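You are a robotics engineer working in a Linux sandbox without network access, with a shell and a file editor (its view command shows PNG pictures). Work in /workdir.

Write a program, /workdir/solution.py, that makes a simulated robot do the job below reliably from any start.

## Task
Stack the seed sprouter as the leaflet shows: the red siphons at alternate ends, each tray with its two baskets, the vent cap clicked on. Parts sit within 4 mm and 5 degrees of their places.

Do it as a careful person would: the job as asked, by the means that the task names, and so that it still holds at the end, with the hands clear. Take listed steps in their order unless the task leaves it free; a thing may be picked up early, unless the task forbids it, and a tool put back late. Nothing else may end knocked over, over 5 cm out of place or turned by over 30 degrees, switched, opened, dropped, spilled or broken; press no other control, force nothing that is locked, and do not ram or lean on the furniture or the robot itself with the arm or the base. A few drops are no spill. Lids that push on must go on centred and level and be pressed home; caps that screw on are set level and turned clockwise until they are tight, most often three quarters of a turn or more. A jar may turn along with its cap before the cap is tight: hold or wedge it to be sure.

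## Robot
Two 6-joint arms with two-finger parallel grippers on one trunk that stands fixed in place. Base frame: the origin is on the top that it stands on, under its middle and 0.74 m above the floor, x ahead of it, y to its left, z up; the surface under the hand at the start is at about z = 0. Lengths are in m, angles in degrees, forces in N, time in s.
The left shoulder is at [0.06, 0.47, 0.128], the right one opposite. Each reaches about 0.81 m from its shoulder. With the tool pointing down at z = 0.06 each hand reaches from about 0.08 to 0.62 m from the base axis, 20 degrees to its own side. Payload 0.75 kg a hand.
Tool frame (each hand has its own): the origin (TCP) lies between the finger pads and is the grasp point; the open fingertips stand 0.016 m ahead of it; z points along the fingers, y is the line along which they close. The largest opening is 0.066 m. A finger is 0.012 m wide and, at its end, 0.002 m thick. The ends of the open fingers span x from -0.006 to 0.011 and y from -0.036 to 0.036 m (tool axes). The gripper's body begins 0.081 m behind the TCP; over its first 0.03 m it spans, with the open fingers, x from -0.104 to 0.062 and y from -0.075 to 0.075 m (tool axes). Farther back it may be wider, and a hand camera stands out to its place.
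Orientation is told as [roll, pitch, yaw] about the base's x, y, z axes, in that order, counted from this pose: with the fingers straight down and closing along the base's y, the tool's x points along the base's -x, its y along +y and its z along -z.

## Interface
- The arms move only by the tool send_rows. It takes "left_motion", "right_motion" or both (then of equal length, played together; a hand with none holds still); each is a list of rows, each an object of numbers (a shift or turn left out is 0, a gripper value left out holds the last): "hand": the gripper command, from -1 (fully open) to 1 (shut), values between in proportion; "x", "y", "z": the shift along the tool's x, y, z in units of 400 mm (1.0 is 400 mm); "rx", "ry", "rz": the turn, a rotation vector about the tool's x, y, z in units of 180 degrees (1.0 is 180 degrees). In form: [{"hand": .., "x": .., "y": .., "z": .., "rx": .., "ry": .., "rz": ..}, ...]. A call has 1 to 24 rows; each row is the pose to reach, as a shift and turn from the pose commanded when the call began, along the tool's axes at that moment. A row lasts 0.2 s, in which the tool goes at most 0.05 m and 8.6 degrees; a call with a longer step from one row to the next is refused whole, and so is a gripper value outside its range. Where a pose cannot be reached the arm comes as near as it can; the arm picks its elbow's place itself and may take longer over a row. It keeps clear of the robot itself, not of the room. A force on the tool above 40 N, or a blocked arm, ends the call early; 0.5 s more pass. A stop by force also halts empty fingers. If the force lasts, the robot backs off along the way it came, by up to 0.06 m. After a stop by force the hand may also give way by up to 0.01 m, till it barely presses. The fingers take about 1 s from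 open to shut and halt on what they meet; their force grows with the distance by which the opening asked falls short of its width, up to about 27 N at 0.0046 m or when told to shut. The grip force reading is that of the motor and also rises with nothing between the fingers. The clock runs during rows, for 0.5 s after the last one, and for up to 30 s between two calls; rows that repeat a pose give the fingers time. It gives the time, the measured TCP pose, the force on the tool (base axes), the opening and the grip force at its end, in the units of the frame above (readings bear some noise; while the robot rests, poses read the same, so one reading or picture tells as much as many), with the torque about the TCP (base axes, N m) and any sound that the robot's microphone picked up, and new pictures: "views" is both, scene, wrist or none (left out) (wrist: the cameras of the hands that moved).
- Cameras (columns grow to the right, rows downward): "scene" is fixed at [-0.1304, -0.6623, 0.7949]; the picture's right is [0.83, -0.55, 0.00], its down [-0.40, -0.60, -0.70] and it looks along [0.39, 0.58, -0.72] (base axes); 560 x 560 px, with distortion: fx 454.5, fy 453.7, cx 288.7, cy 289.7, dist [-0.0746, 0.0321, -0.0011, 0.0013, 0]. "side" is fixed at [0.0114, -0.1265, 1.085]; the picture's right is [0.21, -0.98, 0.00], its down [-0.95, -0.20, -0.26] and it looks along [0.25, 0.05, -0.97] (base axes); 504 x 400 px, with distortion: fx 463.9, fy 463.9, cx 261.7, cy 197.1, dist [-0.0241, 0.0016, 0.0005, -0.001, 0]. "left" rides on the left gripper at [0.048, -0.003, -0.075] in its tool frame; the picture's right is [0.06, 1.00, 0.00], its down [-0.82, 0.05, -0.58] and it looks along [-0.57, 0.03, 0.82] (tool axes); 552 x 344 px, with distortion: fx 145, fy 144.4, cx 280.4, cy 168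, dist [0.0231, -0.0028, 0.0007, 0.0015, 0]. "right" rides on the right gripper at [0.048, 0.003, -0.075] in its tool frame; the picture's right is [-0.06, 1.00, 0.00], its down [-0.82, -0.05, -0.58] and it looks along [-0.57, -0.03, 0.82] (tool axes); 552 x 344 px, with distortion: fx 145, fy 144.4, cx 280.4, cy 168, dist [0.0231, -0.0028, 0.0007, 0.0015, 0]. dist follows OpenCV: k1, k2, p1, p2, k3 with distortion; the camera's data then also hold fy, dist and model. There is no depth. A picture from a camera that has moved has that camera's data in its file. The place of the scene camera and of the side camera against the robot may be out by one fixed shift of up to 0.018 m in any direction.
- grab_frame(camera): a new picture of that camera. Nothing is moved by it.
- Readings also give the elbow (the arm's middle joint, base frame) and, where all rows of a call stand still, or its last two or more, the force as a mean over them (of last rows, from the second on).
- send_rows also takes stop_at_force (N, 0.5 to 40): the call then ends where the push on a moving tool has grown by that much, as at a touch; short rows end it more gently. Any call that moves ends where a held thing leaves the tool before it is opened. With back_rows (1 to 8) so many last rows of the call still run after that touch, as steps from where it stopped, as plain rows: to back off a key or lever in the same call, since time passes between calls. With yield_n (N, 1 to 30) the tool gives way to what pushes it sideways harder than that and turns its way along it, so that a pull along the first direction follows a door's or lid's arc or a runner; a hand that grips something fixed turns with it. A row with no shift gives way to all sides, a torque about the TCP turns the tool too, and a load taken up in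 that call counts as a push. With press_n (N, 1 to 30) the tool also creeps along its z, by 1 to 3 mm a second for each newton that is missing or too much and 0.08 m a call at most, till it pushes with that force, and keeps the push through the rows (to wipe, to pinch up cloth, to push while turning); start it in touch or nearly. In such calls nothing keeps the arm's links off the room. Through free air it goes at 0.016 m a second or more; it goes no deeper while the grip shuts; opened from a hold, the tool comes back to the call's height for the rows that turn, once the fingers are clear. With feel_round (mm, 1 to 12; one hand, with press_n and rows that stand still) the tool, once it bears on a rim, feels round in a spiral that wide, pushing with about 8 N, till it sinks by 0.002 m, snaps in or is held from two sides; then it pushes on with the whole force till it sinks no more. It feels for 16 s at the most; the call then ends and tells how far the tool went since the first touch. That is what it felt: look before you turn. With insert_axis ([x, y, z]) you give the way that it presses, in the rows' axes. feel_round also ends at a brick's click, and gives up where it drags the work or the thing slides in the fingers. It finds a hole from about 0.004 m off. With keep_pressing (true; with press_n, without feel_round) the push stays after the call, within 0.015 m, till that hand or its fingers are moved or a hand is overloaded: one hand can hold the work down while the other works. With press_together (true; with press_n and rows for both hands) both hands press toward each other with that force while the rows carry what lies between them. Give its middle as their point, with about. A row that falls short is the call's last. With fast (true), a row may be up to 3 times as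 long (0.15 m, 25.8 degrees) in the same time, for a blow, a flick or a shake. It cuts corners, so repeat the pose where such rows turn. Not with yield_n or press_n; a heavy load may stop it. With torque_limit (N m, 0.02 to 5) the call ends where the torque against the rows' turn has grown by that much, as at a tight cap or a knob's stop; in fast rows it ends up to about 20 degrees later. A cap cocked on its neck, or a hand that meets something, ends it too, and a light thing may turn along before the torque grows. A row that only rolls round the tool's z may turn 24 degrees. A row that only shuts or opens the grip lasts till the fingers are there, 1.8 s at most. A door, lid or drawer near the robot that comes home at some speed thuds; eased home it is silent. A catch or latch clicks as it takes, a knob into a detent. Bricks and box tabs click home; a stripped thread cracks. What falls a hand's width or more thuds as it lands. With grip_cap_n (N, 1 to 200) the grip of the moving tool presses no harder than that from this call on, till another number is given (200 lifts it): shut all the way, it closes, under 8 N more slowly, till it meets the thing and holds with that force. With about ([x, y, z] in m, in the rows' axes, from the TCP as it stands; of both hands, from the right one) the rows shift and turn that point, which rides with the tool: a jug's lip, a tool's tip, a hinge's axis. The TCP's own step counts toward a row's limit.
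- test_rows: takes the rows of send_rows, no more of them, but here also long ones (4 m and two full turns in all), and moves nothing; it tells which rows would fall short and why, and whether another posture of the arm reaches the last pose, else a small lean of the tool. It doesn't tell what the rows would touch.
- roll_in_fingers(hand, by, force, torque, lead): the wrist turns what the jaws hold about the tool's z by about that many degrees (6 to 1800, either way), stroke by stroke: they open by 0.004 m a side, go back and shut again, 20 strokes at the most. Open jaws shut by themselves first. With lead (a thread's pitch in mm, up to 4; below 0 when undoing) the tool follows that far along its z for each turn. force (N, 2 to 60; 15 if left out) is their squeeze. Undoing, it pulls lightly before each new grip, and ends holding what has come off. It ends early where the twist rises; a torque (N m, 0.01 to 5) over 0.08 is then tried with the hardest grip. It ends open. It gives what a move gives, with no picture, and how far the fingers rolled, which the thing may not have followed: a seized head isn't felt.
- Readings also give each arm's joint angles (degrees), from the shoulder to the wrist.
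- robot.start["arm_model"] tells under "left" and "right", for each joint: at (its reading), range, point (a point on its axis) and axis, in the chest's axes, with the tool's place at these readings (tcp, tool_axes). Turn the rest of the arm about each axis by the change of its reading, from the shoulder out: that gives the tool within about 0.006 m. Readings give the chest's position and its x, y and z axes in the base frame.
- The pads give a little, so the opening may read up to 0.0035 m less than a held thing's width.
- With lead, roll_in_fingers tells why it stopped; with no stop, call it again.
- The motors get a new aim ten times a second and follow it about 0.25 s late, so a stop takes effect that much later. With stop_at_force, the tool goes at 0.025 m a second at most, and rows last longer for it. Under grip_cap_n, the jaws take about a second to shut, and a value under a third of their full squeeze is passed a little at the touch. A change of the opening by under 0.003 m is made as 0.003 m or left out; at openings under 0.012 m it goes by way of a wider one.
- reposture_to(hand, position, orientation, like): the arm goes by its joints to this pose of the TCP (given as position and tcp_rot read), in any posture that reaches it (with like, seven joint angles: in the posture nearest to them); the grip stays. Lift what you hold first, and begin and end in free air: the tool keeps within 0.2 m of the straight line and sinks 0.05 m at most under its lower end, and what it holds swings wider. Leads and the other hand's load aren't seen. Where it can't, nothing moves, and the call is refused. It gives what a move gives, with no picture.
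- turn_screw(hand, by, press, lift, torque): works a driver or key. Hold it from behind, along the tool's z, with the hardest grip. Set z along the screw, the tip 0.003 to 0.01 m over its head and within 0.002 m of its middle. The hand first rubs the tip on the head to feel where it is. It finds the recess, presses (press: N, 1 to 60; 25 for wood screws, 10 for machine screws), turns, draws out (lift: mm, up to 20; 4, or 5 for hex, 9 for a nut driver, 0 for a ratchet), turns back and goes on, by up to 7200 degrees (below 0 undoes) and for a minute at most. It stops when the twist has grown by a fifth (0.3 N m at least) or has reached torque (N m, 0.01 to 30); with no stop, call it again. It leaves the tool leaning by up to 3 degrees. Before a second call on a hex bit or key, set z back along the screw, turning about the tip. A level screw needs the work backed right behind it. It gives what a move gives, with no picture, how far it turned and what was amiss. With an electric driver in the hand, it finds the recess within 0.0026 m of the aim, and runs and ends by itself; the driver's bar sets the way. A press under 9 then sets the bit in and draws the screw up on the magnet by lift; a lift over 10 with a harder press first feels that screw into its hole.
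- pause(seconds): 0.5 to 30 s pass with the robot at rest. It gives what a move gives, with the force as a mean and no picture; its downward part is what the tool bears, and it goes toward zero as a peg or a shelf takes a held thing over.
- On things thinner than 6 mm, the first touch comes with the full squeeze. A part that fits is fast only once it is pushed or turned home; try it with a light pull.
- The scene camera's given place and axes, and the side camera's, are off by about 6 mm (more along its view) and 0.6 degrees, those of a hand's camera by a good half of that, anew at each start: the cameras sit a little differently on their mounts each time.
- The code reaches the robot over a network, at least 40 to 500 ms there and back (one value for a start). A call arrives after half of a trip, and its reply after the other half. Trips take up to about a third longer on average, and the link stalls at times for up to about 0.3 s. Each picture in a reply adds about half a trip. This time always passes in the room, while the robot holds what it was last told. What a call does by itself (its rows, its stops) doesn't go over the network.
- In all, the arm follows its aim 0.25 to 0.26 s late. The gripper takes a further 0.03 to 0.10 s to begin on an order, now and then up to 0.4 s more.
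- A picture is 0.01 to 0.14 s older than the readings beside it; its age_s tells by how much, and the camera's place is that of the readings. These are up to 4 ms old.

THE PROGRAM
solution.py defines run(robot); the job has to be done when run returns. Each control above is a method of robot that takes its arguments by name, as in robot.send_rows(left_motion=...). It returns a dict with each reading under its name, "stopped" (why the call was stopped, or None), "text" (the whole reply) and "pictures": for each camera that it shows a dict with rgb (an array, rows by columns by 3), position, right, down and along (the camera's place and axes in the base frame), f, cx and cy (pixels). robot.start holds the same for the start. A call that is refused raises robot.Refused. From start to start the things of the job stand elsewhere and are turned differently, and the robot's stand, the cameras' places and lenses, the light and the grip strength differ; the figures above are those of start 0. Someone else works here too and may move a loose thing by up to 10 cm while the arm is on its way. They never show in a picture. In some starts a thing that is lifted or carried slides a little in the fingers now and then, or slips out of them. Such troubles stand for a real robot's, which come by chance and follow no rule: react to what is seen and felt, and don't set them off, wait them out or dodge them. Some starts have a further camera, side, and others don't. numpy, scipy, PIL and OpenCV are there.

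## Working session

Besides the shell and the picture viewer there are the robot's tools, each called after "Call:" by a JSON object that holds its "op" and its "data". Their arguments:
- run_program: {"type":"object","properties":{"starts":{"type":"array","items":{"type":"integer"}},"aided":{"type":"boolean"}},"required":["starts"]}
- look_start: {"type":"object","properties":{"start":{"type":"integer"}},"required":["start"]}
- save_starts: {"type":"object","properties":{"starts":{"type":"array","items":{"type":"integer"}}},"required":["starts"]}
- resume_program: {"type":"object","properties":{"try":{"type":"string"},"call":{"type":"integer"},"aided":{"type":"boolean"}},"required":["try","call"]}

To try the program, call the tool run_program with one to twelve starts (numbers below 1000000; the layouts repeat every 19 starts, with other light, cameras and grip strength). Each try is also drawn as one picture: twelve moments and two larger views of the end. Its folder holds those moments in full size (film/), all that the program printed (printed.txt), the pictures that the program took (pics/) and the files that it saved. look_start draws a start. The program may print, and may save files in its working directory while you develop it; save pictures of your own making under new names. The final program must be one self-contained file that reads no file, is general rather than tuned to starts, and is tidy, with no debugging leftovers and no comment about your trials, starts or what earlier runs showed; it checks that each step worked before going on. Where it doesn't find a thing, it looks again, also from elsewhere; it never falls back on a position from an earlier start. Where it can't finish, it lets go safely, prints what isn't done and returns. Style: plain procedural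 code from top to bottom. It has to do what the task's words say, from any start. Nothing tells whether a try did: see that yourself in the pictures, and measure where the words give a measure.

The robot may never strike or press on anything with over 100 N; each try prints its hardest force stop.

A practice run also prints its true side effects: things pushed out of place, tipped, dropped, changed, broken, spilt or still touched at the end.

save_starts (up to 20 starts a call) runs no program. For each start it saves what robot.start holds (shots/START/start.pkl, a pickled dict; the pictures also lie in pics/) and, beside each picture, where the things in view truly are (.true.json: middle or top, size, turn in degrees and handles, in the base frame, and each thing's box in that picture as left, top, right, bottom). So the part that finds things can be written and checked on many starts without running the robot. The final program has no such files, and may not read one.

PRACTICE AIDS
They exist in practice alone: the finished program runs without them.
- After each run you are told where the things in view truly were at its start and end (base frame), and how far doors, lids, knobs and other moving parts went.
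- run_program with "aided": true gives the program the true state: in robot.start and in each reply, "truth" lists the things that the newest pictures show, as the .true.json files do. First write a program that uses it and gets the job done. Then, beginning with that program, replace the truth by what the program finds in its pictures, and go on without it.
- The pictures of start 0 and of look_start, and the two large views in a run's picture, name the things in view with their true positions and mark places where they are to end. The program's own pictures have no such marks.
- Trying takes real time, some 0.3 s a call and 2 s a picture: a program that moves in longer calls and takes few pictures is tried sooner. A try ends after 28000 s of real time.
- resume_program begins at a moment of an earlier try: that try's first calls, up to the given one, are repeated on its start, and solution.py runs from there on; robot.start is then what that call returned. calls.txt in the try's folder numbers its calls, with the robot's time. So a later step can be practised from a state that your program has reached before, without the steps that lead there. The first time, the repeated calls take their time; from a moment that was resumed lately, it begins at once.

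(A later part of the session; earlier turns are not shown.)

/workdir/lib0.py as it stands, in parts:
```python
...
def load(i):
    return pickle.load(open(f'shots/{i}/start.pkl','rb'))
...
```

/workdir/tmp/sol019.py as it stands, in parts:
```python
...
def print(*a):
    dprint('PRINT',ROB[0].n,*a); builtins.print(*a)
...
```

```bash
cd /workdir && cat > w7.py <<'E'
import pickle,numpy as np,collections,sys
np.set_printoptions(precision=1,suppress=True,linewidth=200)
D=pickle.load(open('tmp/w6a.pkl','rb'))+pickle.load(open('tmp/w6b.pkl','rb'))
S=collections.defaultdict(list)
for d in D:
    r=d['rec'][-1]
    if 'err' in r: S[(d['kind'],d['pol'])].append(np.r_[r['err']*1e3,r['tilt'][0]-r['tilt'][1],r['sup'] or 0])
for k in sorted(S):
    a=np.array(S[k]); print(k,len(a),'mean',a.mean(0)[:4],'sd',a.std(0)[:4].round(2).tolist(),'max',abs(a-a.mean(0)).max(0)[:4],'sup<.6',(a[:,4]<.6).sum())
by=collections.defaultdict(dict)
for d in D: by[(d['run'],d['rec'][0]['n'],d['kind'])][d['pol']]=d['rec']
for k,p in by.items():
    if 'err' not in p['old'][-1]: continue
    E={n:np.r_[r[-1]['err']*1e3,r[-1]['tilt'][0]-r[-1]['tilt'][1]] for n,r in p.items()}
    if max(abs(E[n]-E['old']).max() for n in E)>1.5:
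        print(k,' | '.join('%s %s %.2f %s'%(n,E[n],p[n][-1]['sup'] or 0,''.join(str(r.get('acc'))[0] for r in p[n])) for n in E))
E
python w7.py
```

```text
('basket', 'old') 177 mean [-0.2  0.1  0.3 -0.4] sd [1.38, 1.5, 1.15, 0.9] max [4.  6.1 5.  3.5] sup<.6 0
('basket', 's15') 177 mean [-0.2  0.1  0.3 -0.3] sd [1.38, 1.46, 1.02, 0.83] max [4.  6.1 3.8 3.6] sup<.6 1
('basket', 's25') 177 mean [-0.1  0.   0.4 -0.2] sd [1.37, 1.36, 1.04, 0.8] max [4.  4.7 3.8 3.7] sup<.6 6
('basket', 's99') 177 mean [-0.1 -0.1  0.4 -0.1] sd [1.37, 1.4, 1.14, 0.75] max [4.  4.9 5.9 3.3] sup<.6 20
('cap', 'old') 29 mean [-0.3  0.3  0.3 -0.3] sd [1.39, 1.49, 0.45, 0.58] max [2.9 3.8 1.1 1.5] sup<.6 0
('cap', 's15') 29 mean [-0.3  0.3  0.3 -0.3] sd [1.39, 1.49, 0.45, 0.58] max [2.9 3.8 1.1 1.5] sup<.6 0
('cap', 's25') 29 mean [-0.3  0.3  0.3 -0.3] sd [1.39, 1.49, 0.45, 0.58] max [2.9 3.8 1.1 1.5] sup<.6 0
('cap', 's99') 29 mean [-0.3  0.3  0.3 -0.3] sd [1.39, 1.49, 0.45, 0.58] max [2.9 3.8 1.1 1.5] sup<.6 0
('lid', 'old') 29 mean [-0.1 -0.9  0.9  0.1] sd [1.71, 1.62, 0.47, 0.35] max [3.2 3.5 1.1 0.9] sup<.6 0
('lid', 's15') 29 mean [-0.1 -0.8  0.9  0.1] sd [1.74, 1.6, 0.46, 0.37] max [3.2 3.4 1.1 0.9] sup<.6 0
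('lid', 's25') 29 mean [-0.2 -0.6  0.9  0.2] sd [1.71, 1.59, 0.47, 0.45] max [3.2 3.2 1.1 0.9] sup<.6 1
('lid', 's99') 29 mean [-0.2 -0.6  0.9  0.2] sd [1.71, 1.59, 0.47, 0.45] max [3.2 3.2 1.1 0.9] sup<.6 1
('siphon', 'old') 87 mean [-0.3 -0.   0.5 -0.3] sd [1.25, 1.17, 0.67, 1.42] max [ 3.5  3.3  2.9 12.2] sup<.6 0
('siphon', 's15') 87 mean [-0.3 -0.   0.5 -0.1] sd [1.24, 1.17, 0.58, 0.51] max [3.5 3.3 1.7 1.4] sup<.6 0
('siphon', 's25') 87 mean [-0.3 -0.   0.5 -0.1] sd [1.25, 1.17, 0.58, 0.48] max [3.5 3.3 1.7 0.8] sup<.6 0
('siphon', 's99') 87 mean [-0.3 -0.   0.5 -0.1] sd [1.25, 1.17, 0.58, 0.48] max [3.5 3.3 1.7 0.8] sup<.6 0
('tray', 'old') 92 mean [ 0.2  0.  -0.2 -0.1] sd [1.39, 1.13, 0.76, 0.46] max [3.7 2.7 2.  0.8] sup<.6 1
('tray', 's15') 92 mean [ 0.2  0.1 -0.2 -0.1] sd [1.39, 1.12, 0.76, 0.46] max [3.8 2.7 2.  0.8] sup<.6 1
('tray', 's25') 92 mean [ 0.2  0.1 -0.2 -0.1] sd [1.39, 1.13, 0.76, 0.46] max [3.8 2.7 2.  0.9] sup<.6 1
('tray', 's99') 92 mean [ 0.2  0.1 -0.2 -0.1] sd [1.39, 1.13, 0.76, 0.46] max [3.8 2.7 2.  0.9] sup<.6 1
('016_start3', 229, 'basket') old [-2.3 -0.3  1.3 -3.5] 0.87 FTF | s15 [-2.3 -0.3  1.3 -3.5] 0.87 FaF | s25 [-2.3 -0.3  1.3 -3.5] 0.87 FaF | s99 [-2.2 -3.1 -1.   0.3] 0.35 FFF
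('016_start4', 252, 'basket') old [-3.4  0.7  0.7  0. ] 0.81 FTF | s15 [-3.5  0.7  0.8 -0.1] 0.77 FFa | s25 [-3.5  0.7  0.8 -0.1] 0.77 FFa | s99 [-3.  -1.   0.3  0.9] 0.12 FFF
('016_start6', 104, 'basket') old [-0.2 -0.4 -1.9  0.7] 0.96 FFT | s15 [-0.2 -0.5 -1.  -1.7] 0.91 FFF | s25 [-0.2 -0.5 -1.  -1.7] 0.91 FFF | s99 [-0.2 -0.5 -1.  -1.7] 0.91 FFF
('016_start6', 308, 'basket') old [ 0.4 -0.5 -0.7 -1.6] 0.79 FTF | s15 [-0.8  0.4  1.1  0.3] 0.66 FFF | s25 [-0.8  0.4  1.1  0.3] 0.66 FFF | s99 [-0.8  0.4  1.1  0.3] 0.66 FFF
('016_start7', 124, 'basket') old [ 0.6 -0.3  1.1 -0.3] 1.00 TTF | s15 [ 1.   0.9 -0.9 -0.4] 0.92 sFF | s25 [ 1.   0.9 -0.9 -0.4] 0.92 sFF | s99 [ 1.   0.9 -0.9 -0.4] 0.92 sFF
('016_start8', 115, 'basket') old [-1.7 -3.1 -0.4 -2.5] 0.79 FTF | s15 [-1.5 -2.6 -0.9 -0.6] 0.84 FsF | s25 [-1.5 -2.6 -0.9 -0.6] 0.84 FsF | s99 [-1.5 -2.6 -0.9 -0.6] 0.84 FsF
('016_start8', 398, 'basket') old [-1.4  1.7  2.2 -1.4] 0.77 FFF | s15 [-1.3  0.9  0.1 -0.7] 0.87 FsF | s25 [-1.3  0.9  0.1 -0.7] 0.87 FsF | s99 [-1.3  0.9  0.1 -0.7] 0.87 FsF
('016_start9', 263, 'basket') old [ 0.  -1.6 -1.5 -3.4] 0.83 FTF | s15 [-0.3  0.   0.   1.7] 0.84 FFF | s25 [-0.3  0.   0.   1.7] 0.84 FFF | s99 [-0.3  0.   0.   1.7] 0.84 FFF
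('017_start11', 240, 'basket') old [-1.5  3.3  1.1 -1.6] 0.88 FTF | s15 [-1.5  3.3  1.1 -1.6] 0.88 FaF | s25 [-1.5  3.3  1.1 -1.6] 0.88 FaF | s99 [-1.9  0.5  2.5  0.4] 0.70 FFF
('017_start12', 335, 'basket') old [-2.8  1.3  5.  -0.6] 0.86 FFF | s15 [-2.7  1.3  1.5  0.6] 1.00 FFs | s25 [-2.7  1.3  1.5  0.6] 1.00 FFs | s99 [-2.7  1.3  1.5  0.6] 1.00 FFs
('017_start13', 189, 'basket') old [-0.   0.9 -0.3  1.2] 0.97 FFT | s15 [-0.   1.2  0.7 -0.7] 0.94 FFF | s25 [-0.   1.2  0.7 -0.7] 0.94 FFF | s99 [-0.   1.2  0.7 -0.7] 0.94 FFF
('017_start14', 242, 'basket') old [ 0.1 -0.8 -0.8  0.3] 0.86 FTF | s15 [ 0.1 -0.8 -0.8  0.3] 0.86 FaF | s25 [-0.1 -0.9 -0.6  1. ] 0.80 FFa | s99 [ 0.1 -2.5 -0.1  1.6] 0.19 FFF
('017_start14', 447, 'siphon') old [ 0.5  1.  -0.8  0.3] 1.00 FFT | s15 [ 1.4  1.   0.9 -0.6] 0.87 FFF | s25 [ 1.4  1.   0.9 -0.6] 0.87 FFF | s99 [ 1.4  1.   0.9 -0.6] 0.87 FFF
('017_start15', 197, 'basket') old [1.8 2.9 0.7 0.3] 0.91 FTF | s15 [1.8 2.9 0.7 0.3] 0.91 FaF | s25 [1.8 2.9 0.7 0.3] 0.91 FaF | s99 [2.2 1.3 0.6 0.8] 0.21 FFF
('017_start16', 100, 'basket') old [ 0.5 -0.4 -1.8 -0.9] 1.00 FTF | s15 [ 0.5 -0.8 -0.1  1.2] 0.93 FFF | s25 [ 0.5 -0.8 -0.1  1.2] 0.93 FFF | s99 [ 0.5 -0.8 -0.1  1.2] 0.93 FFF
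('017_start16', 373, 'basket') old [-3.3  0.1  2.3 -3.9] 0.89 FTF | s15 [-3.3  0.1  2.3 -3.9] 0.89 FaF | s25 [-3.3  0.1  2.3 -3.9] 0.89 FaF | s99 [-2.9  1.2  2.2 -0.8] 0.87 FFF
('017_start18', 81, 'basket') old [ 1.2 -2.1  0.7 -0.7] 0.87 FTF | s15 [ 1.2 -2.1  0.7 -0.7] 0.87 FaF | s25 [ 1.2 -2.1  0.7 -0.7] 0.87 FaF | s99 [ 1.7 -0.4  2.  -0.2] 0.17 FFF
('017_start19', 212, 'basket') old [-0.6 -0.6  0.1 -0.2] 0.83 FTF | s15 [-0.6 -0.6  0.1 -0.2] 0.83 FaF | s25 [-0.6 -0.6  0.1 -0.2] 0.83 FaF | s99 [-0.3 -2.3  0.2 -0.1] 0.27 FFF
('017_start20', 225, 'basket') old [-1.8  2.1  0.3 -1.4] 0.84 FTF | s15 [-1.8  2.1  0.3 -1.4] 0.84 FaF | s25 [-0.9 -0.7  0.8  1.1] 0.16 FFF | s99 [-0.9 -0.7  0.8  1.1] 0.16 FFF
('017_start20', 267, 'basket') old [ 0.8  2.8 -1.3  0.6] 0.80 FTF | s15 [ 0.8  2.8 -1.4  0.5] 0.78 saF | s25 [ 0.8 -1.3 -3.1  1.7] 0.42 sFF | s99 [ 0.8 -1.3 -3.1  1.7] 0.42 sFF
('017_start20', 304, 'siphon') old [ -2.2  -0.6   3.3 -12.4] 1.00 TTF | s15 [-0.4 -0.3  1.5 -0.9] 1.00 FFF | s25 [-0.4 -0.3  1.5 -0.9] 1.00 FFF | s99 [-0.4 -0.3  1.5 -0.9] 1.00 FFF
('017_start20', 364, 'basket') old [-1.4 -0.5  0.   1.8] 1.00 FFT | s15 [-1.4 -0.7  1.2  0.1] 0.94 FFF | s25 [-1.4 -0.7  1.2  0.1] 0.94 FFF | s99 [-1.4 -0.7  1.2  0.1] 0.94 FFF
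('017_start20', 428, 'siphon') old [ 0.   0.3 -0.7 -2.3] 1.00 FTF | s15 [-1.5  0.2  0.9 -0.5] 1.00 FFF | s25 [-1.5  0.2  0.9 -0.5] 1.00 FFF | s99 [-1.5  0.2  0.9 -0.5] 1.00 FFF
('018_start52', 142, 'basket') old [-0.2  0.2 -1.1 -0.2] 0.96 FTT | s15 [-0.   0.3 -1.5 -0.9] 0.73 FaF | s25 [-0.   0.3 -1.5 -0.9] 0.73 FaF | s99 [-0.2 -5.   0.7  3.2] 0.05 FFF
('018_start52', 223, 'basket') old [ 0.4 -0.7  1.  -3.2] 0.96 TFF | s15 [ 0.4 -0.7  1.  -3.2] 0.96 aFF | s25 [ 0.2 -0.8  1.2 -1.3] 0.96 FFF | s99 [ 0.2 -0.8  1.2 -1.3] 0.96 FFF
('018_start56', 110, 'basket') old [ 1.3  1.6 -4.7 -2.3] 1.00 FTF | s15 [-0.   0.3  0.3 -1.2] 0.98 FFF | s25 [-0.   0.3  0.3 -1.2] 0.98 FFF | s99 [-0.   0.3  0.3 -1.2] 0.98 FFF
('019_start58', 199, 'basket') old [-0.1  6.2 -0.6 -1.7] 0.94 FTF | s15 [-0.1  6.2 -0.6 -1.7] 0.94 FaF | s25 [-0.1  4.4  0.9  0.2] 0.70 FFF | s99 [-0.1  4.4  0.9  0.2] 0.70 FFF
('019_start58', 285, 'basket') old [-0.1  4.8  1.1 -0.6] 0.86 FTF | s15 [-0.1  4.8  1.1 -0.6] 0.86 FaF | s25 [-0.1  4.8  1.1 -0.6] 0.86 FaF | s99 [ 0.3  3.1  2.1 -0.4] 0.16 FFF
('019_start58', 347, 'basket') old [ 0.2 -0.4  0.2  0.1] 0.91 FFF | s15 [0.1 0.  1.2 1.6] 0.97 saF | s25 [-0.6 -0.9 -2.   1.8] 0.80 sFF | s99 [-0.6 -0.9 -2.   1.8] 0.80 sFF
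('019_start60', 204, 'basket') old [-0.9 -0.1  0.3 -0.9] 0.86 FTF | s15 [-0.9 -0.1  0.3 -0.9] 0.86 FaF | s25 [-0.9 -0.1  0.3 -0.9] 0.86 FaF | s99 [-0.8 -1.7  0.8 -0.1] 0.22 FFF
('019_start60', 328, 'basket') old [ 1.5  0.5 -0.2  1.6] 0.90 FFT | s15 [1.8 0.7 0.4 0.1] 0.73 FFF | s25 [1.8 0.7 0.4 0.1] 0.73 FFF | s99 [1.8 0.7 0.4 0.1] 0.73 FFF
('019_start61', 103, 'basket') old [ 0.4 -0.9  0.1 -1.7] 0.83 TFT | s15 [ 0.8  0.1 -2.3 -3.5] 0.91 aFF | s25 [ 0.7 -0.3 -1.2 -0.5] 0.66 FFF | s99 [ 0.7 -0.3 -1.2 -0.5] 0.66 FFF
('019_start61', 240, 'basket') old [-2.7  3.1 -0.7 -0.6] 0.86 FTF | s15 [-2.7  0.7 -0.6 -0.4] 0.71 FFF | s25 [-2.7  0.7 -0.6 -0.4] 0.71 FFF | s99 [-2.7  0.7 -0.6 -0.4] 0.71 FFF
('019_start61', 272, 'basket') old [ 0.5 -0.   0.6 -0.8] 0.89 FTF | s15 [ 0.3 -0.9  1.7  2.1] 0.74 FFF | s25 [ 0.3 -0.9  1.7  2.1] 0.74 FFF | s99 [ 0.3 -0.9  1.7  2.1] 0.74 FFF
('019_start62', 210, 'basket') old [-0.4  4.3  0.7 -0.8] 0.94 FTF | s15 [-0.1  4.1  0.7 -0.7] 0.92 FFa | s25 [0.4 2.1 0.3 2.3] 0.35 FFF | s99 [0.4 2.1 0.3 2.3] 0.35 FFF
('019_start62', 343, 'basket') old [-0.5  0.7 -0.7 -0.2] 1.00 TTF | s15 [-0.5  0.7 -0.6 -0.5] 0.97 asF | s25 [-0.5  0.7 -0.6 -0.5] 0.97 asF | s99 [-0.1  3.7  6.4  0.4] 0.37 FFF
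```

```bash
cd /workdir && python - <<'E'
import pickle,numpy as np
np.set_printoptions(precision=1,suppress=True,linewidth=200)
D=pickle.load(open('tmp/w6a.pkl','rb'))+pickle.load(open('tmp/w6b.pkl','rb'))
for d in D:
    if d['pol']=='old' and d['kind'] in('cap',) : print(d['run'],[(r['n'],(r['err']*1e3).round(1).tolist()) for r in d['rec'] if 'err' in r])
E
grep -A22 "PICK vent" runs/019_start57/dbg.txt | cut -c1-220
```

```text
016_start10 [(523, [-1.2, -1.0, 0.0]), (525, [-1.0, -1.3, 0.6])]
016_start2 [(462, [1.0, 2.3, 0.8]), (464, [0.3, 2.3, 0.8])]
016_start3 [(460, [0.1, -2.0, -0.0]), (462, [-0.6, -1.8, -0.2])]
016_start4 [(507, [-0.1, 2.1, -0.2]), (509, [0.6, 2.1, -0.1])]
016_start6 [(574, [-0.6, -0.3, 0.8]), (576, [-1.0, -0.2, 0.5])]
016_start7 [(546, [1.2, -2.9, 0.6]), (548, [0.6, -2.4, 1.4])]
016_start8 [(517, [0.6, -0.1, -0.6]), (519, [0.8, 0.5, -0.5])]
016_start9 [(594, [0.0, -0.7, 0.5]), (596, [-0.2, -0.9, 0.4])]
017_start11 [(459, [-2.3, 1.8, -0.1]), (461, [-2.6, 2.0, 0.3])]
017_start12 [(454, [0.9, 0.2, 0.7]), (456, [1.6, 1.2, -0.6])]
017_start13 [(449, [-1.4, 0.9, 0.9]), (451, [-1.6, 0.1, 0.5])]
017_start14 [(511, [-0.8, 3.1, 0.6]), (513, [-1.2, 4.1, 0.7])]
017_start15 [(439, [-2.4, -0.5, 0.5]), (441, [-2.6, -0.3, 0.4])]
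017_start16 [(470, [0.1, -1.4, 0.6]), (472, [0.3, -0.4, 0.4])]
017_start18 [(463, [-0.3, 0.9, 0.1]), (465, [-0.3, 0.6, -0.4])]
017_start19 [(439, [-1.6, -1.3, -0.1]), (441, [-1.4, -1.6, 0.2])]
017_start20 [(495, [0.8, -0.2, 1.3]), (497, [0.8, 0.7, 1.2])]
017_start24 [(525, [-1.9, -1.3, 0.6]), (527, [-2.3, -0.9, 0.4])]
018_start52 [(506, [-2.0, 0.5, 0.2]), (508, [-2.3, 0.8, 0.3])]
018_start53 [(544, [2.3, -1.3, -0.1]), (546, [2.5, -1.0, 0.3])]
018_start54 [(456, [1.2, 0.3, -0.3]), (458, [1.2, 0.5, 0.5])]
018_start56 [(493, [1.6, 1.6, 0.1]), (495, [1.2, 1.5, 0.2])]
019_start57 [(506, [0.4, 0.2, -0.3]), (508, [1.0, 0.2, 0.2])]
019_start58 [(591, [-2.9, -1.3, 0.8]), (593, [-2.5, -1.2, 0.8])]
019_start59 [(476, [-2.4, -0.8, 0.6]), (478, [-2.0, -0.8, -0.2])]
019_start60 [(452, [-0.3, 2.5, 0.5]), (454, [0.5, 2.9, 0.4])]
019_start61 [(531, [0.6, 1.9, 0.1]), (533, [0.3, 2.0, 0.4])]
019_start62 [(487, [0.6, 1.0, -0.0]), (489, [0.9, 1.1, 0.3])]
019_start63 [(572, [-0.1, -0.2, 1.2]), (574, [-0.9, 0.1, -0.1])]
PICK vent cap [0.093, -0.136, -0.0] right 0 8 cost 0.2 call 487 t 997.6
   look 492 thing 0.90/1.00 base -   TRUE [0.093, -0.136] yaw 72.0 tilt 0 z [0.0, 0.021]
   look 494 thing 1.00/1.00 base -   TRUE [0.093, -0.136] yaw 72.0 tilt 0 z [0.0, 0.021]
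   settle 3 [ -1.1  -0.3  -1.4 | -0.2   0.1   0.2] -> [ -0.2   0.5  -1.3 |  0.0  -0.5   0.1]
   settle 2 [ -1.2  -0.2  -1.4 | -0.2  -0.3   0.2] -> [ -0.3  -0.6  -1.3 | -0.3  -0.4  -0.4]
   grip 30.6
   look 502 thing 1.00/0.57 base -   TRUE [0.093, -0.135] yaw 72.0 tilt 0 z [0.0, 0.021]
   look 504 thing 1.00/0.57 base -  d[  0.0  -0.0  -0.0 | -0.1  -0.1   0.0] TRUE [0.094, -0.136] yaw 72.0 tilt 0 z [0.058, 0.079]
  PLACE on lid call 504
   look 506 thing 1.00/0.57 base 0.98/0.62 rel[ -1.3  -0.5  58.2 | -0.1   0.2  -0.0] d[ -0.0   0.0  -0.0 | -0.1  -0.0   0.1] TRUE [0.23, -0.022] yaw 145.0 tilt 0 z [0.238, 0.259]
  LOWER nudge [0. 0. 0.]
   look 508 thing 1.00/0.57 base 0.97/0.61 rel[  0.0  -0.2  23.7 | -0.1   0.4   0.1] d[ -0.0  -0.0  -0.0 | -0.1  -0.0   0.1] TRUE [0.23, -0.02] yaw 145.0 tilt 0 z [0.203, 0.225]
   settle 1 [ -0.6  -0.8   0.3 |  1.2  -0.3  -0.1] -> [ -0.1  -0.1  -0.4 |  0.1  -0.0  -0.2]
   dip 510 rel[  0.6   0.1   7.1 |  0.1   1.4   0.2] lag -3.9 F [-5.1, -13.5, -6.9]
   dip 512 rel[  0.4  -1.4   1.2 | -0.2  -0.2  -0.0] lag 4.2 F [-4.6, -11.5, 2.4]
   !! call 513 send_rows ['heard: snap']
   pressed 514 True rel[  0.8  -1.4   0.4 | -0.1  -0.1   0.2] [([-4.6, -11.5, 2.4], None), ([-5.3, -10.8, 6.7], 'snap'), ([-2.0, -1.8, 8.7], None)]
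   look 515 thing 1.00/0.23 base 0.97/0.62 rel[  0.3  -0.9   0.4 | -0.2  -0.1   0.2] d[  0.1  -0.0  -0.0 | -0.1  -0.1   0.0] TRUE [0.232, -0.02] yaw 145.0 tilt 0 z [0.18, 0.201]
   look 518 thing 1.00/0.47 base 0.99/0.79 rel[  0.3  -0.0   0.1 | -0.3  -0.5   0.3]  TRUE [0.232, -0.02] yaw 145.0 tilt 0 z [0.18, 0.201]
  DONE vent cap True
VIEW 90 0.14 0.33 20 43
   side 521 right sup ['0.93/0.20', '-', '0.85/0.14', '1.00/0.20', '0.87/0.83'] est [[0.6, -0.0], [1.0, -0.2], [0.8, 0.3], [1.0, 1.3]] true [[1.0, 0.0], [1.0, 0.0], [1.0, 0.0], [2.0, 0.0]] [230. -20.]
VIEW 90 0.17 0.3 27 52
```

```bash
cd /workdir && grep -A22 "PICK vent" runs/017_start14/dbg.txt | cut -c1-220; python - <<'E'
import pickle
L=pickle.load(open('/workdir/runs/017_start14/log.pkl','rb'))
for n in (511,513,520,523,524):
  if n<len(L): print(n,L[n][0],[(t['name'],t['centre'],t['yaw']) for t in L[n][2].get('truth',[]) if t['name'] in('sprouter lid','vent cap','sprouter dish')])
E
```

```text
PICK vent cap [0.081, -0.22, -0.0] right 0 0 cost 0.1 call 492 t 882.0
   look 497 thing 1.00/1.00 base -   TRUE [0.073, -0.225] yaw 180.0 tilt 0 z [0.0, 0.021]
   look 499 thing 0.93/1.00 base -   TRUE [0.073, -0.225] yaw 180.0 tilt 0 z [0.0, 0.021]
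   settle 1 [  1.4  -1.8  -1.4 | -0.3  -0.3   1.6] -> [  0.7  -0.3  -1.1 |  0.1  -0.1  -0.0]
   settle 2 [ -0.7   0.1  -1.9 |  0.0  -0.0   0.2] -> [  0.1   0.5  -1.4 |  0.2  -0.0   0.0]
   grip 30.8
   look 505 thing 1.00/0.54 base -   TRUE [0.073, -0.225] yaw 180.0 tilt 0 z [0.0, 0.021]
   look 507 thing 1.00/0.56 base -  d[  0.0  -0.1  -0.1 |  0.0  -0.1  -0.0] TRUE [0.073, -0.226] yaw 179.0 tilt 0 z [0.062, 0.083]
  PLACE on lid call 507
   look 511 thing 1.00/0.56 base 1.00/0.71 rel[ -0.7  -0.5  61.1 |  0.1   0.4  -0.1] d[ -0.0  -0.0  -0.0 |  0.0   0.0  -0.0] TRUE [0.267, -0.078] yaw 26.0 tilt 1 z [0.241, 0.262]
  LOWER nudge [0. 0. 0.]
   look 513 thing 1.00/0.56 base 0.91/0.68 rel[ -0.7  -0.8  24.2 |  0.1   0.1   0.2] d[  0.0  -0.0  -0.0 |  0.0  -0.0  -0.0] TRUE [0.266, -0.078] yaw 26.0 tilt 0 z [0.204, 0.225]
   settle 4 [ -0.7  -1.9  -0.4 |  0.8  -0.3  -0.2] -> [ -0.3  -0.2  -1.7 | -0.2   0.1  -0.1]
   dip 518 rel[ -3.1  -0.1  11.6 |  0.4  -0.2  -0.0] lag 0.6 F [1.0, -1.8, 3.4]
   dip 520 rel[ -2.6   0.8   1.3 | -0.2   0.4   0.0] lag 4.3 F [-1.1, -4.8, 7.7]
   !! call 521 send_rows ['heard: snap']
   pressed 522 True rel[ -3.0   0.9   0.4 | -0.1   0.4   0.0] [([-1.1, -4.8, 7.7], None), ([-4.1, -8.9, 9.6], 'snap'), ([0.4, 0.7, 9.7], None)]
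   look 523 thing 1.00/0.27 base 0.86/0.70 rel[ -3.0   0.7   0.4 | -0.0   0.4   0.0] d[  0.1  -0.0   0.0 |  0.0  -0.1   0.0] TRUE [0.27, -0.079] yaw 26.0 tilt 0 z [0.18, 0.201]
   look 526 thing 1.00/0.50 base 0.92/0.84 rel[ -1.5   0.3   1.4 | -0.7   0.4  -0.1]  TRUE [0.27, -0.078] yaw 26.0 tilt 0 z [0.18, 0.201]
  DONE vent cap True
PRINT 529 The sprouter is stacked.
END t 955.6 calls 529 cpu 176.451668256
511 grab_frame [('sprouter dish', [0.272, -0.081, 0.026], -93.0), ('sprouter lid', [0.27, -0.078, 0.184], 87.0), ('vent cap', [0.267, -0.078, 0.251], 26.0)]
513 grab_frame [('sprouter dish', [0.272, -0.081, 0.026], -93.0), ('sprouter lid', [0.27, -0.078, 0.184], 87.0), ('vent cap', [0.266, -0.078, 0.214], 26.0)]
520 send_rows [('sprouter dish', [0.272, -0.081, 0.026], -93.0), ('sprouter lid', [0.269, -0.079, 0.183], 87.0), ('vent cap', [0.269, -0.079, 0.192], 26.0)]
523 grab_frame [('sprouter dish', [0.272, -0.081, 0.026], -93.0), ('sprouter lid', [0.27, -0.079, 0.183], 87.0), ('vent cap', [0.27, -0.079, 0.191], 26.0)]
524 send_rows [('sprouter dish', [0.272, -0.081, 0.026], -93.0), ('sprouter lid', [0.27, -0.078, 0.184], 87.0), ('vent cap', [0.27, -0.078, 0.191], 26.0)]
```

```bash
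cd /workdir && python v9.py 017_start14:511,513,523,526
```

```text
511 lid 0.169 sup 1.00 share 0.71 [  0.1  -0.0  -0.2 | -0.3   0.6   0.1] edge 0.05
511 dish -0.000 sup 1.00 share 0.25 [  0.1   0.1  -0.1 | -0.2   0.3  -0.3] edge 0.12
511 tray 0.128 sup 1.00 share 0.10 [  0.3  -0.1  -0.1 |  0.5   0.0  -0.1] edge -0.02
511 vent cap 0.111 sup 1.00 share 0.56 [ -0.0  -0.0  -0.0 |  0.0  -0.0  -0.0] edge 0.04
513 lid 0.169 sup 0.91 share 0.68 [ -0.2  -0.1  -0.2 | -0.4   0.0   0.1] edge 0.19
513 dish -0.000 sup 1.00 share 0.24 [ -0.3   0.1   0.0 | -0.2   0.3  -0.2] edge 0.08
513 tray 0.128 sup 1.00 share 0.15 [ -0.2  -0.1   0.0 |  0.5  -0.1   0.0] edge -0.09
513 vent cap 0.111 sup 1.00 share 0.56 [  0.0  -0.1  -0.0 |  0.0  -0.0  -0.0] edge 0.02
523 lid 0.169 sup 0.86 share 0.70 [  0.2   0.1   0.0 | -0.3   0.1   0.0] edge 0.25
523 dish -0.000 sup 1.00 share 0.31 [  0.1   0.1   0.3 | -0.2   0.6  -0.1] edge 0.15
523 tray 0.128 sup 0.80 share 0.13 [  0.3  -0.0   0.6 |  0.5  -0.4   0.1] edge -0.10
523 vent cap 0.111 sup 1.00 share 0.27 [  0.1  -0.1   0.1 |  0.1  -0.1   0.0] edge 0.02
526 lid 0.169 sup 0.92 share 0.84 [ -0.9  -0.5  -0.5 | -0.5  -0.3  -0.1] edge 0.21
526 dish -0.000 sup 1.00 share 0.23 [ -1.6  -0.5   0.4 | -0.5  -0.1  -0.1] edge 0.41
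526 vent cap 0.180 sup 1.00 share 0.50 [  1.3  -1.6   1.2 | -0.8  -0.0  -0.2] edge 0.11
526 tray 0.128 sup 1.00 share 0.29 [ -2.1  -0.6   2.2 |  0.3  -0.1  -0.1] edge 0.36
526 vent cap 0.180 sup 1.00 share 0.50 [  1.3  -1.6   1.2 | -0.8  -0.0  -0.2] edge 0.11
```

View /workdir/tmp/a.png

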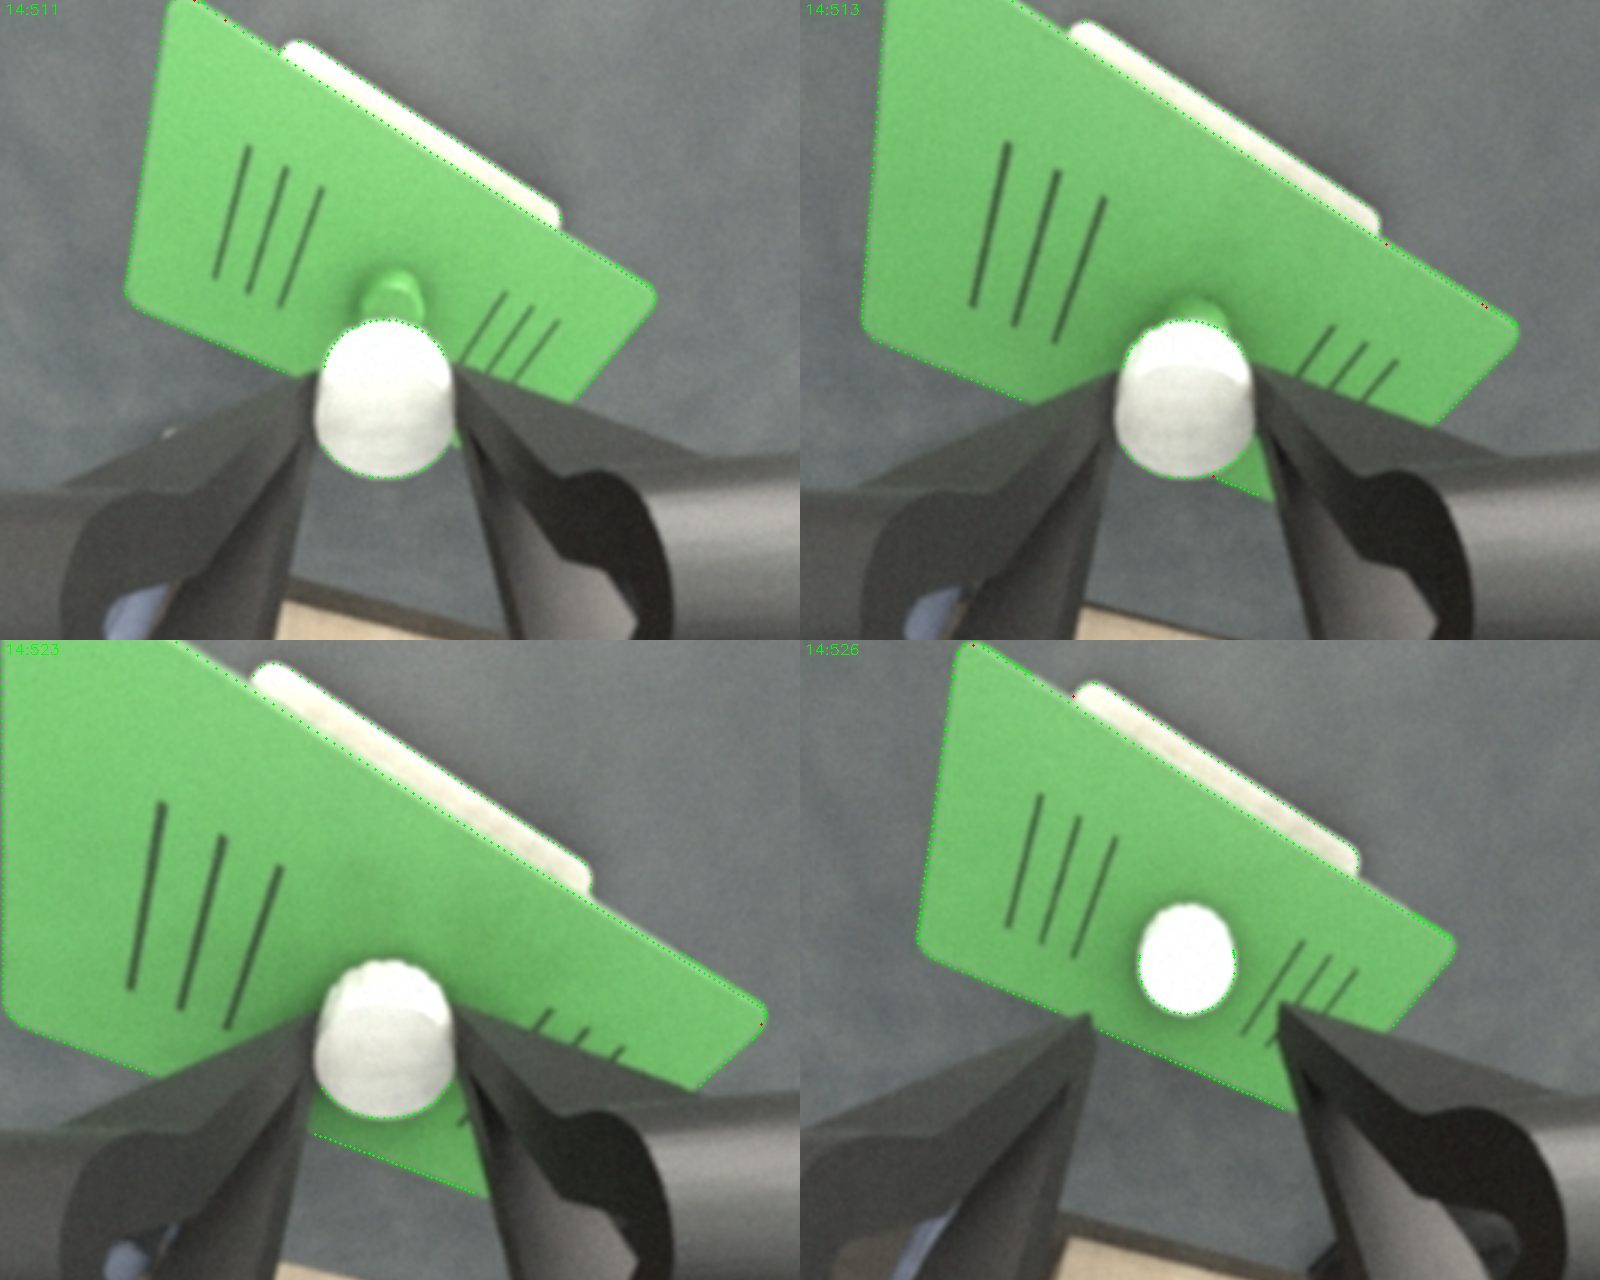

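```bash
cd /workdir && grep -n -B6 -A14 "look 199 " runs/019_start58/dbg.txt | cut -c1-230; python v9.py 019_start58:197,199,203,205
```

```text
99-PICK orange basket [0.427, -0.009, -0.0] right 90 -16 cost 5.4 call 187 t 312.4
100-   look 191 thing 0.72/0.65 base -   TRUE [0.419, -0.008] yaw 29.0 tilt 0 z [0.0, 0.03]
101-   look 193 thing 1.00/0.64 base -   TRUE [0.419, -0.008] yaw 29.0 tilt 0 z [0.0, 0.03]
102-   settle 1 [ -1.2   0.8   0.5 |  0.3   0.2  -0.1] -> [ -0.5   0.2   0.5 |  0.2   0.0  -0.0]
103-   grip 6.6
104-   look 197 thing 1.00/0.56 base -   TRUE [0.42, -0.007] yaw 29.0 tilt 0 z [0.0, 0.03]
105:   look 199 thing 1.00/0.54 base -  d[  0.2  -0.2   0.2 | -0.4  -0.0   0.1] TRUE [0.42, -0.009] yaw 29.0 tilt 0 z [0.058, 0.088]
106-  PLACE on tray call 199
107-   detour 35
108-   look 203 thing 0.92/0.54 base 1.00/0.26 rel[  0.6  -1.7  58.5 |  1.6   0.0  -0.1] SLID[  0.3  -0.9  -1.3 |  1.9  -0.1   0.0] TRUE [0.292, 0.002] yaw -86.0 tilt 0 z [0.156, 0.186]
109-  LOWER nudge [0. 0. 0.]
110-   look 205 thing 0.94/0.53 base 1.00/0.29 rel[ -0.0  -0.3  42.4 | -0.1   0.3  -0.0] d[ -0.0  -0.0  -0.1 | -0.1   0.2   0.0] TRUE [0.295, 0.003] yaw -86.0 tilt 2 z [0.139, 0.171]
111-   settle 2 [  0.2  -0.1   0.6 |  0.4  -0.4   0.0] -> [  0.2  -0.7  -0.1 | -0.2  -0.3  -0.2]
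112-   dip 208 rel[ -1.1  -0.1  37.7 | -0.1   0.3   0.3] lag 7.7 F [-3.5, -6.5, 4.1]
113-   look 209 thing 0.94/0.54 base 0.94/0.39 rel[ -1.2  -0.0  37.8 | -0.4   0.4   0.3] d[ -0.1   0.0   0.1 | -0.3   0.1   0.0] TRUE [0.294, 0.004] yaw -86.0 tilt 2 z [0.134, 0.166]
114-   look 211 thing 0.90/0.53 base 0.93/0.28 rel[ -0.8  -0.6  45.7 | -0.5   0.5   0.3] d[  0.1   0.0  -0.0 |  0.2   0.1   0.0] TRUE [0.294, 0.004] yaw -86.0 tilt 2 z [0.142, 0.175]
115-  LOWER nudge [1.4 0.  0. ]
116-   look 213 thing 0.94/0.54 base 0.93/0.29 rel[  1.4  -0.0  44.3 | -0.1   0.2  -0.0] d[  0.0  -0.0   0.0 |  0.0   0.1   0.0] TRUE [0.295, 0.002] yaw -86.0 tilt 2 z [0.141, 0.173]
117-   settle 1 [ -0.1  -0.2  -1.3 |  0.5  -0.4   0.0] -> [  0.2  -0.1  -0.9 | -0.3  -0.2  -0.2]
118-   dip 215 rel[  0.7   0.1  37.6 | -0.1   0.5   0.2] lag 7.6 F [-1.3, -2.6, 5.2]
119-   look 216 thing 0.94/0.54 base 1.00/0.30 rel[  0.8   0.1  37.7 | -0.1   0.6   0.2] d[  0.0  -0.0  -0.0 | -0.0   0.1   0.0] TRUE [0.295, 0.002] yaw -86.0 tilt 1 z [0.134, 0.166]
197 dish -0.000 sup 0.87 share 0.24 [ -0.0   0.1   0.6 | -0.1  -0.0   0.2] edge -0.01
197 orange basket 0.000 sup 1.00 share 0.56 [  1.3   0.5   0.7 | -0.1   0.2   0.3] edge 0.26
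199 dish -0.000 sup 0.92 share 0.25 [  0.1  -0.1   0.1 | -0.1   0.6  -0.0] edge -0.12
199 tray 0.046 sup 1.00 share 0.06 [  0.2   0.3   0.4 |  0.1  -0.6   0.1] edge 0.28
199 orange basket 0.119 sup 1.00 share 0.54 [  0.2  -0.2   0.5 | -0.5  -0.1   0.1] edge -0.05
203 tray 0.087 sup 1.00 share 0.26 [ -0.0   0.3  -1.0 |  0.0   0.2   0.2] edge -0.05
203 orange basket 0.120 sup 0.92 share 0.54 [  0.3  -0.9  -1.4 |  2.0   0.0   0.0] edge 0.01
205 tray 0.087 sup 1.00 share 0.29 [  0.2   0.6  -0.6 |  0.0  -0.0   0.1] edge 0.03
205 orange basket 0.120 sup 0.94 share 0.53 [ -0.0  -0.0  -0.1 | -0.2   0.3   0.0] edge 0.05
```

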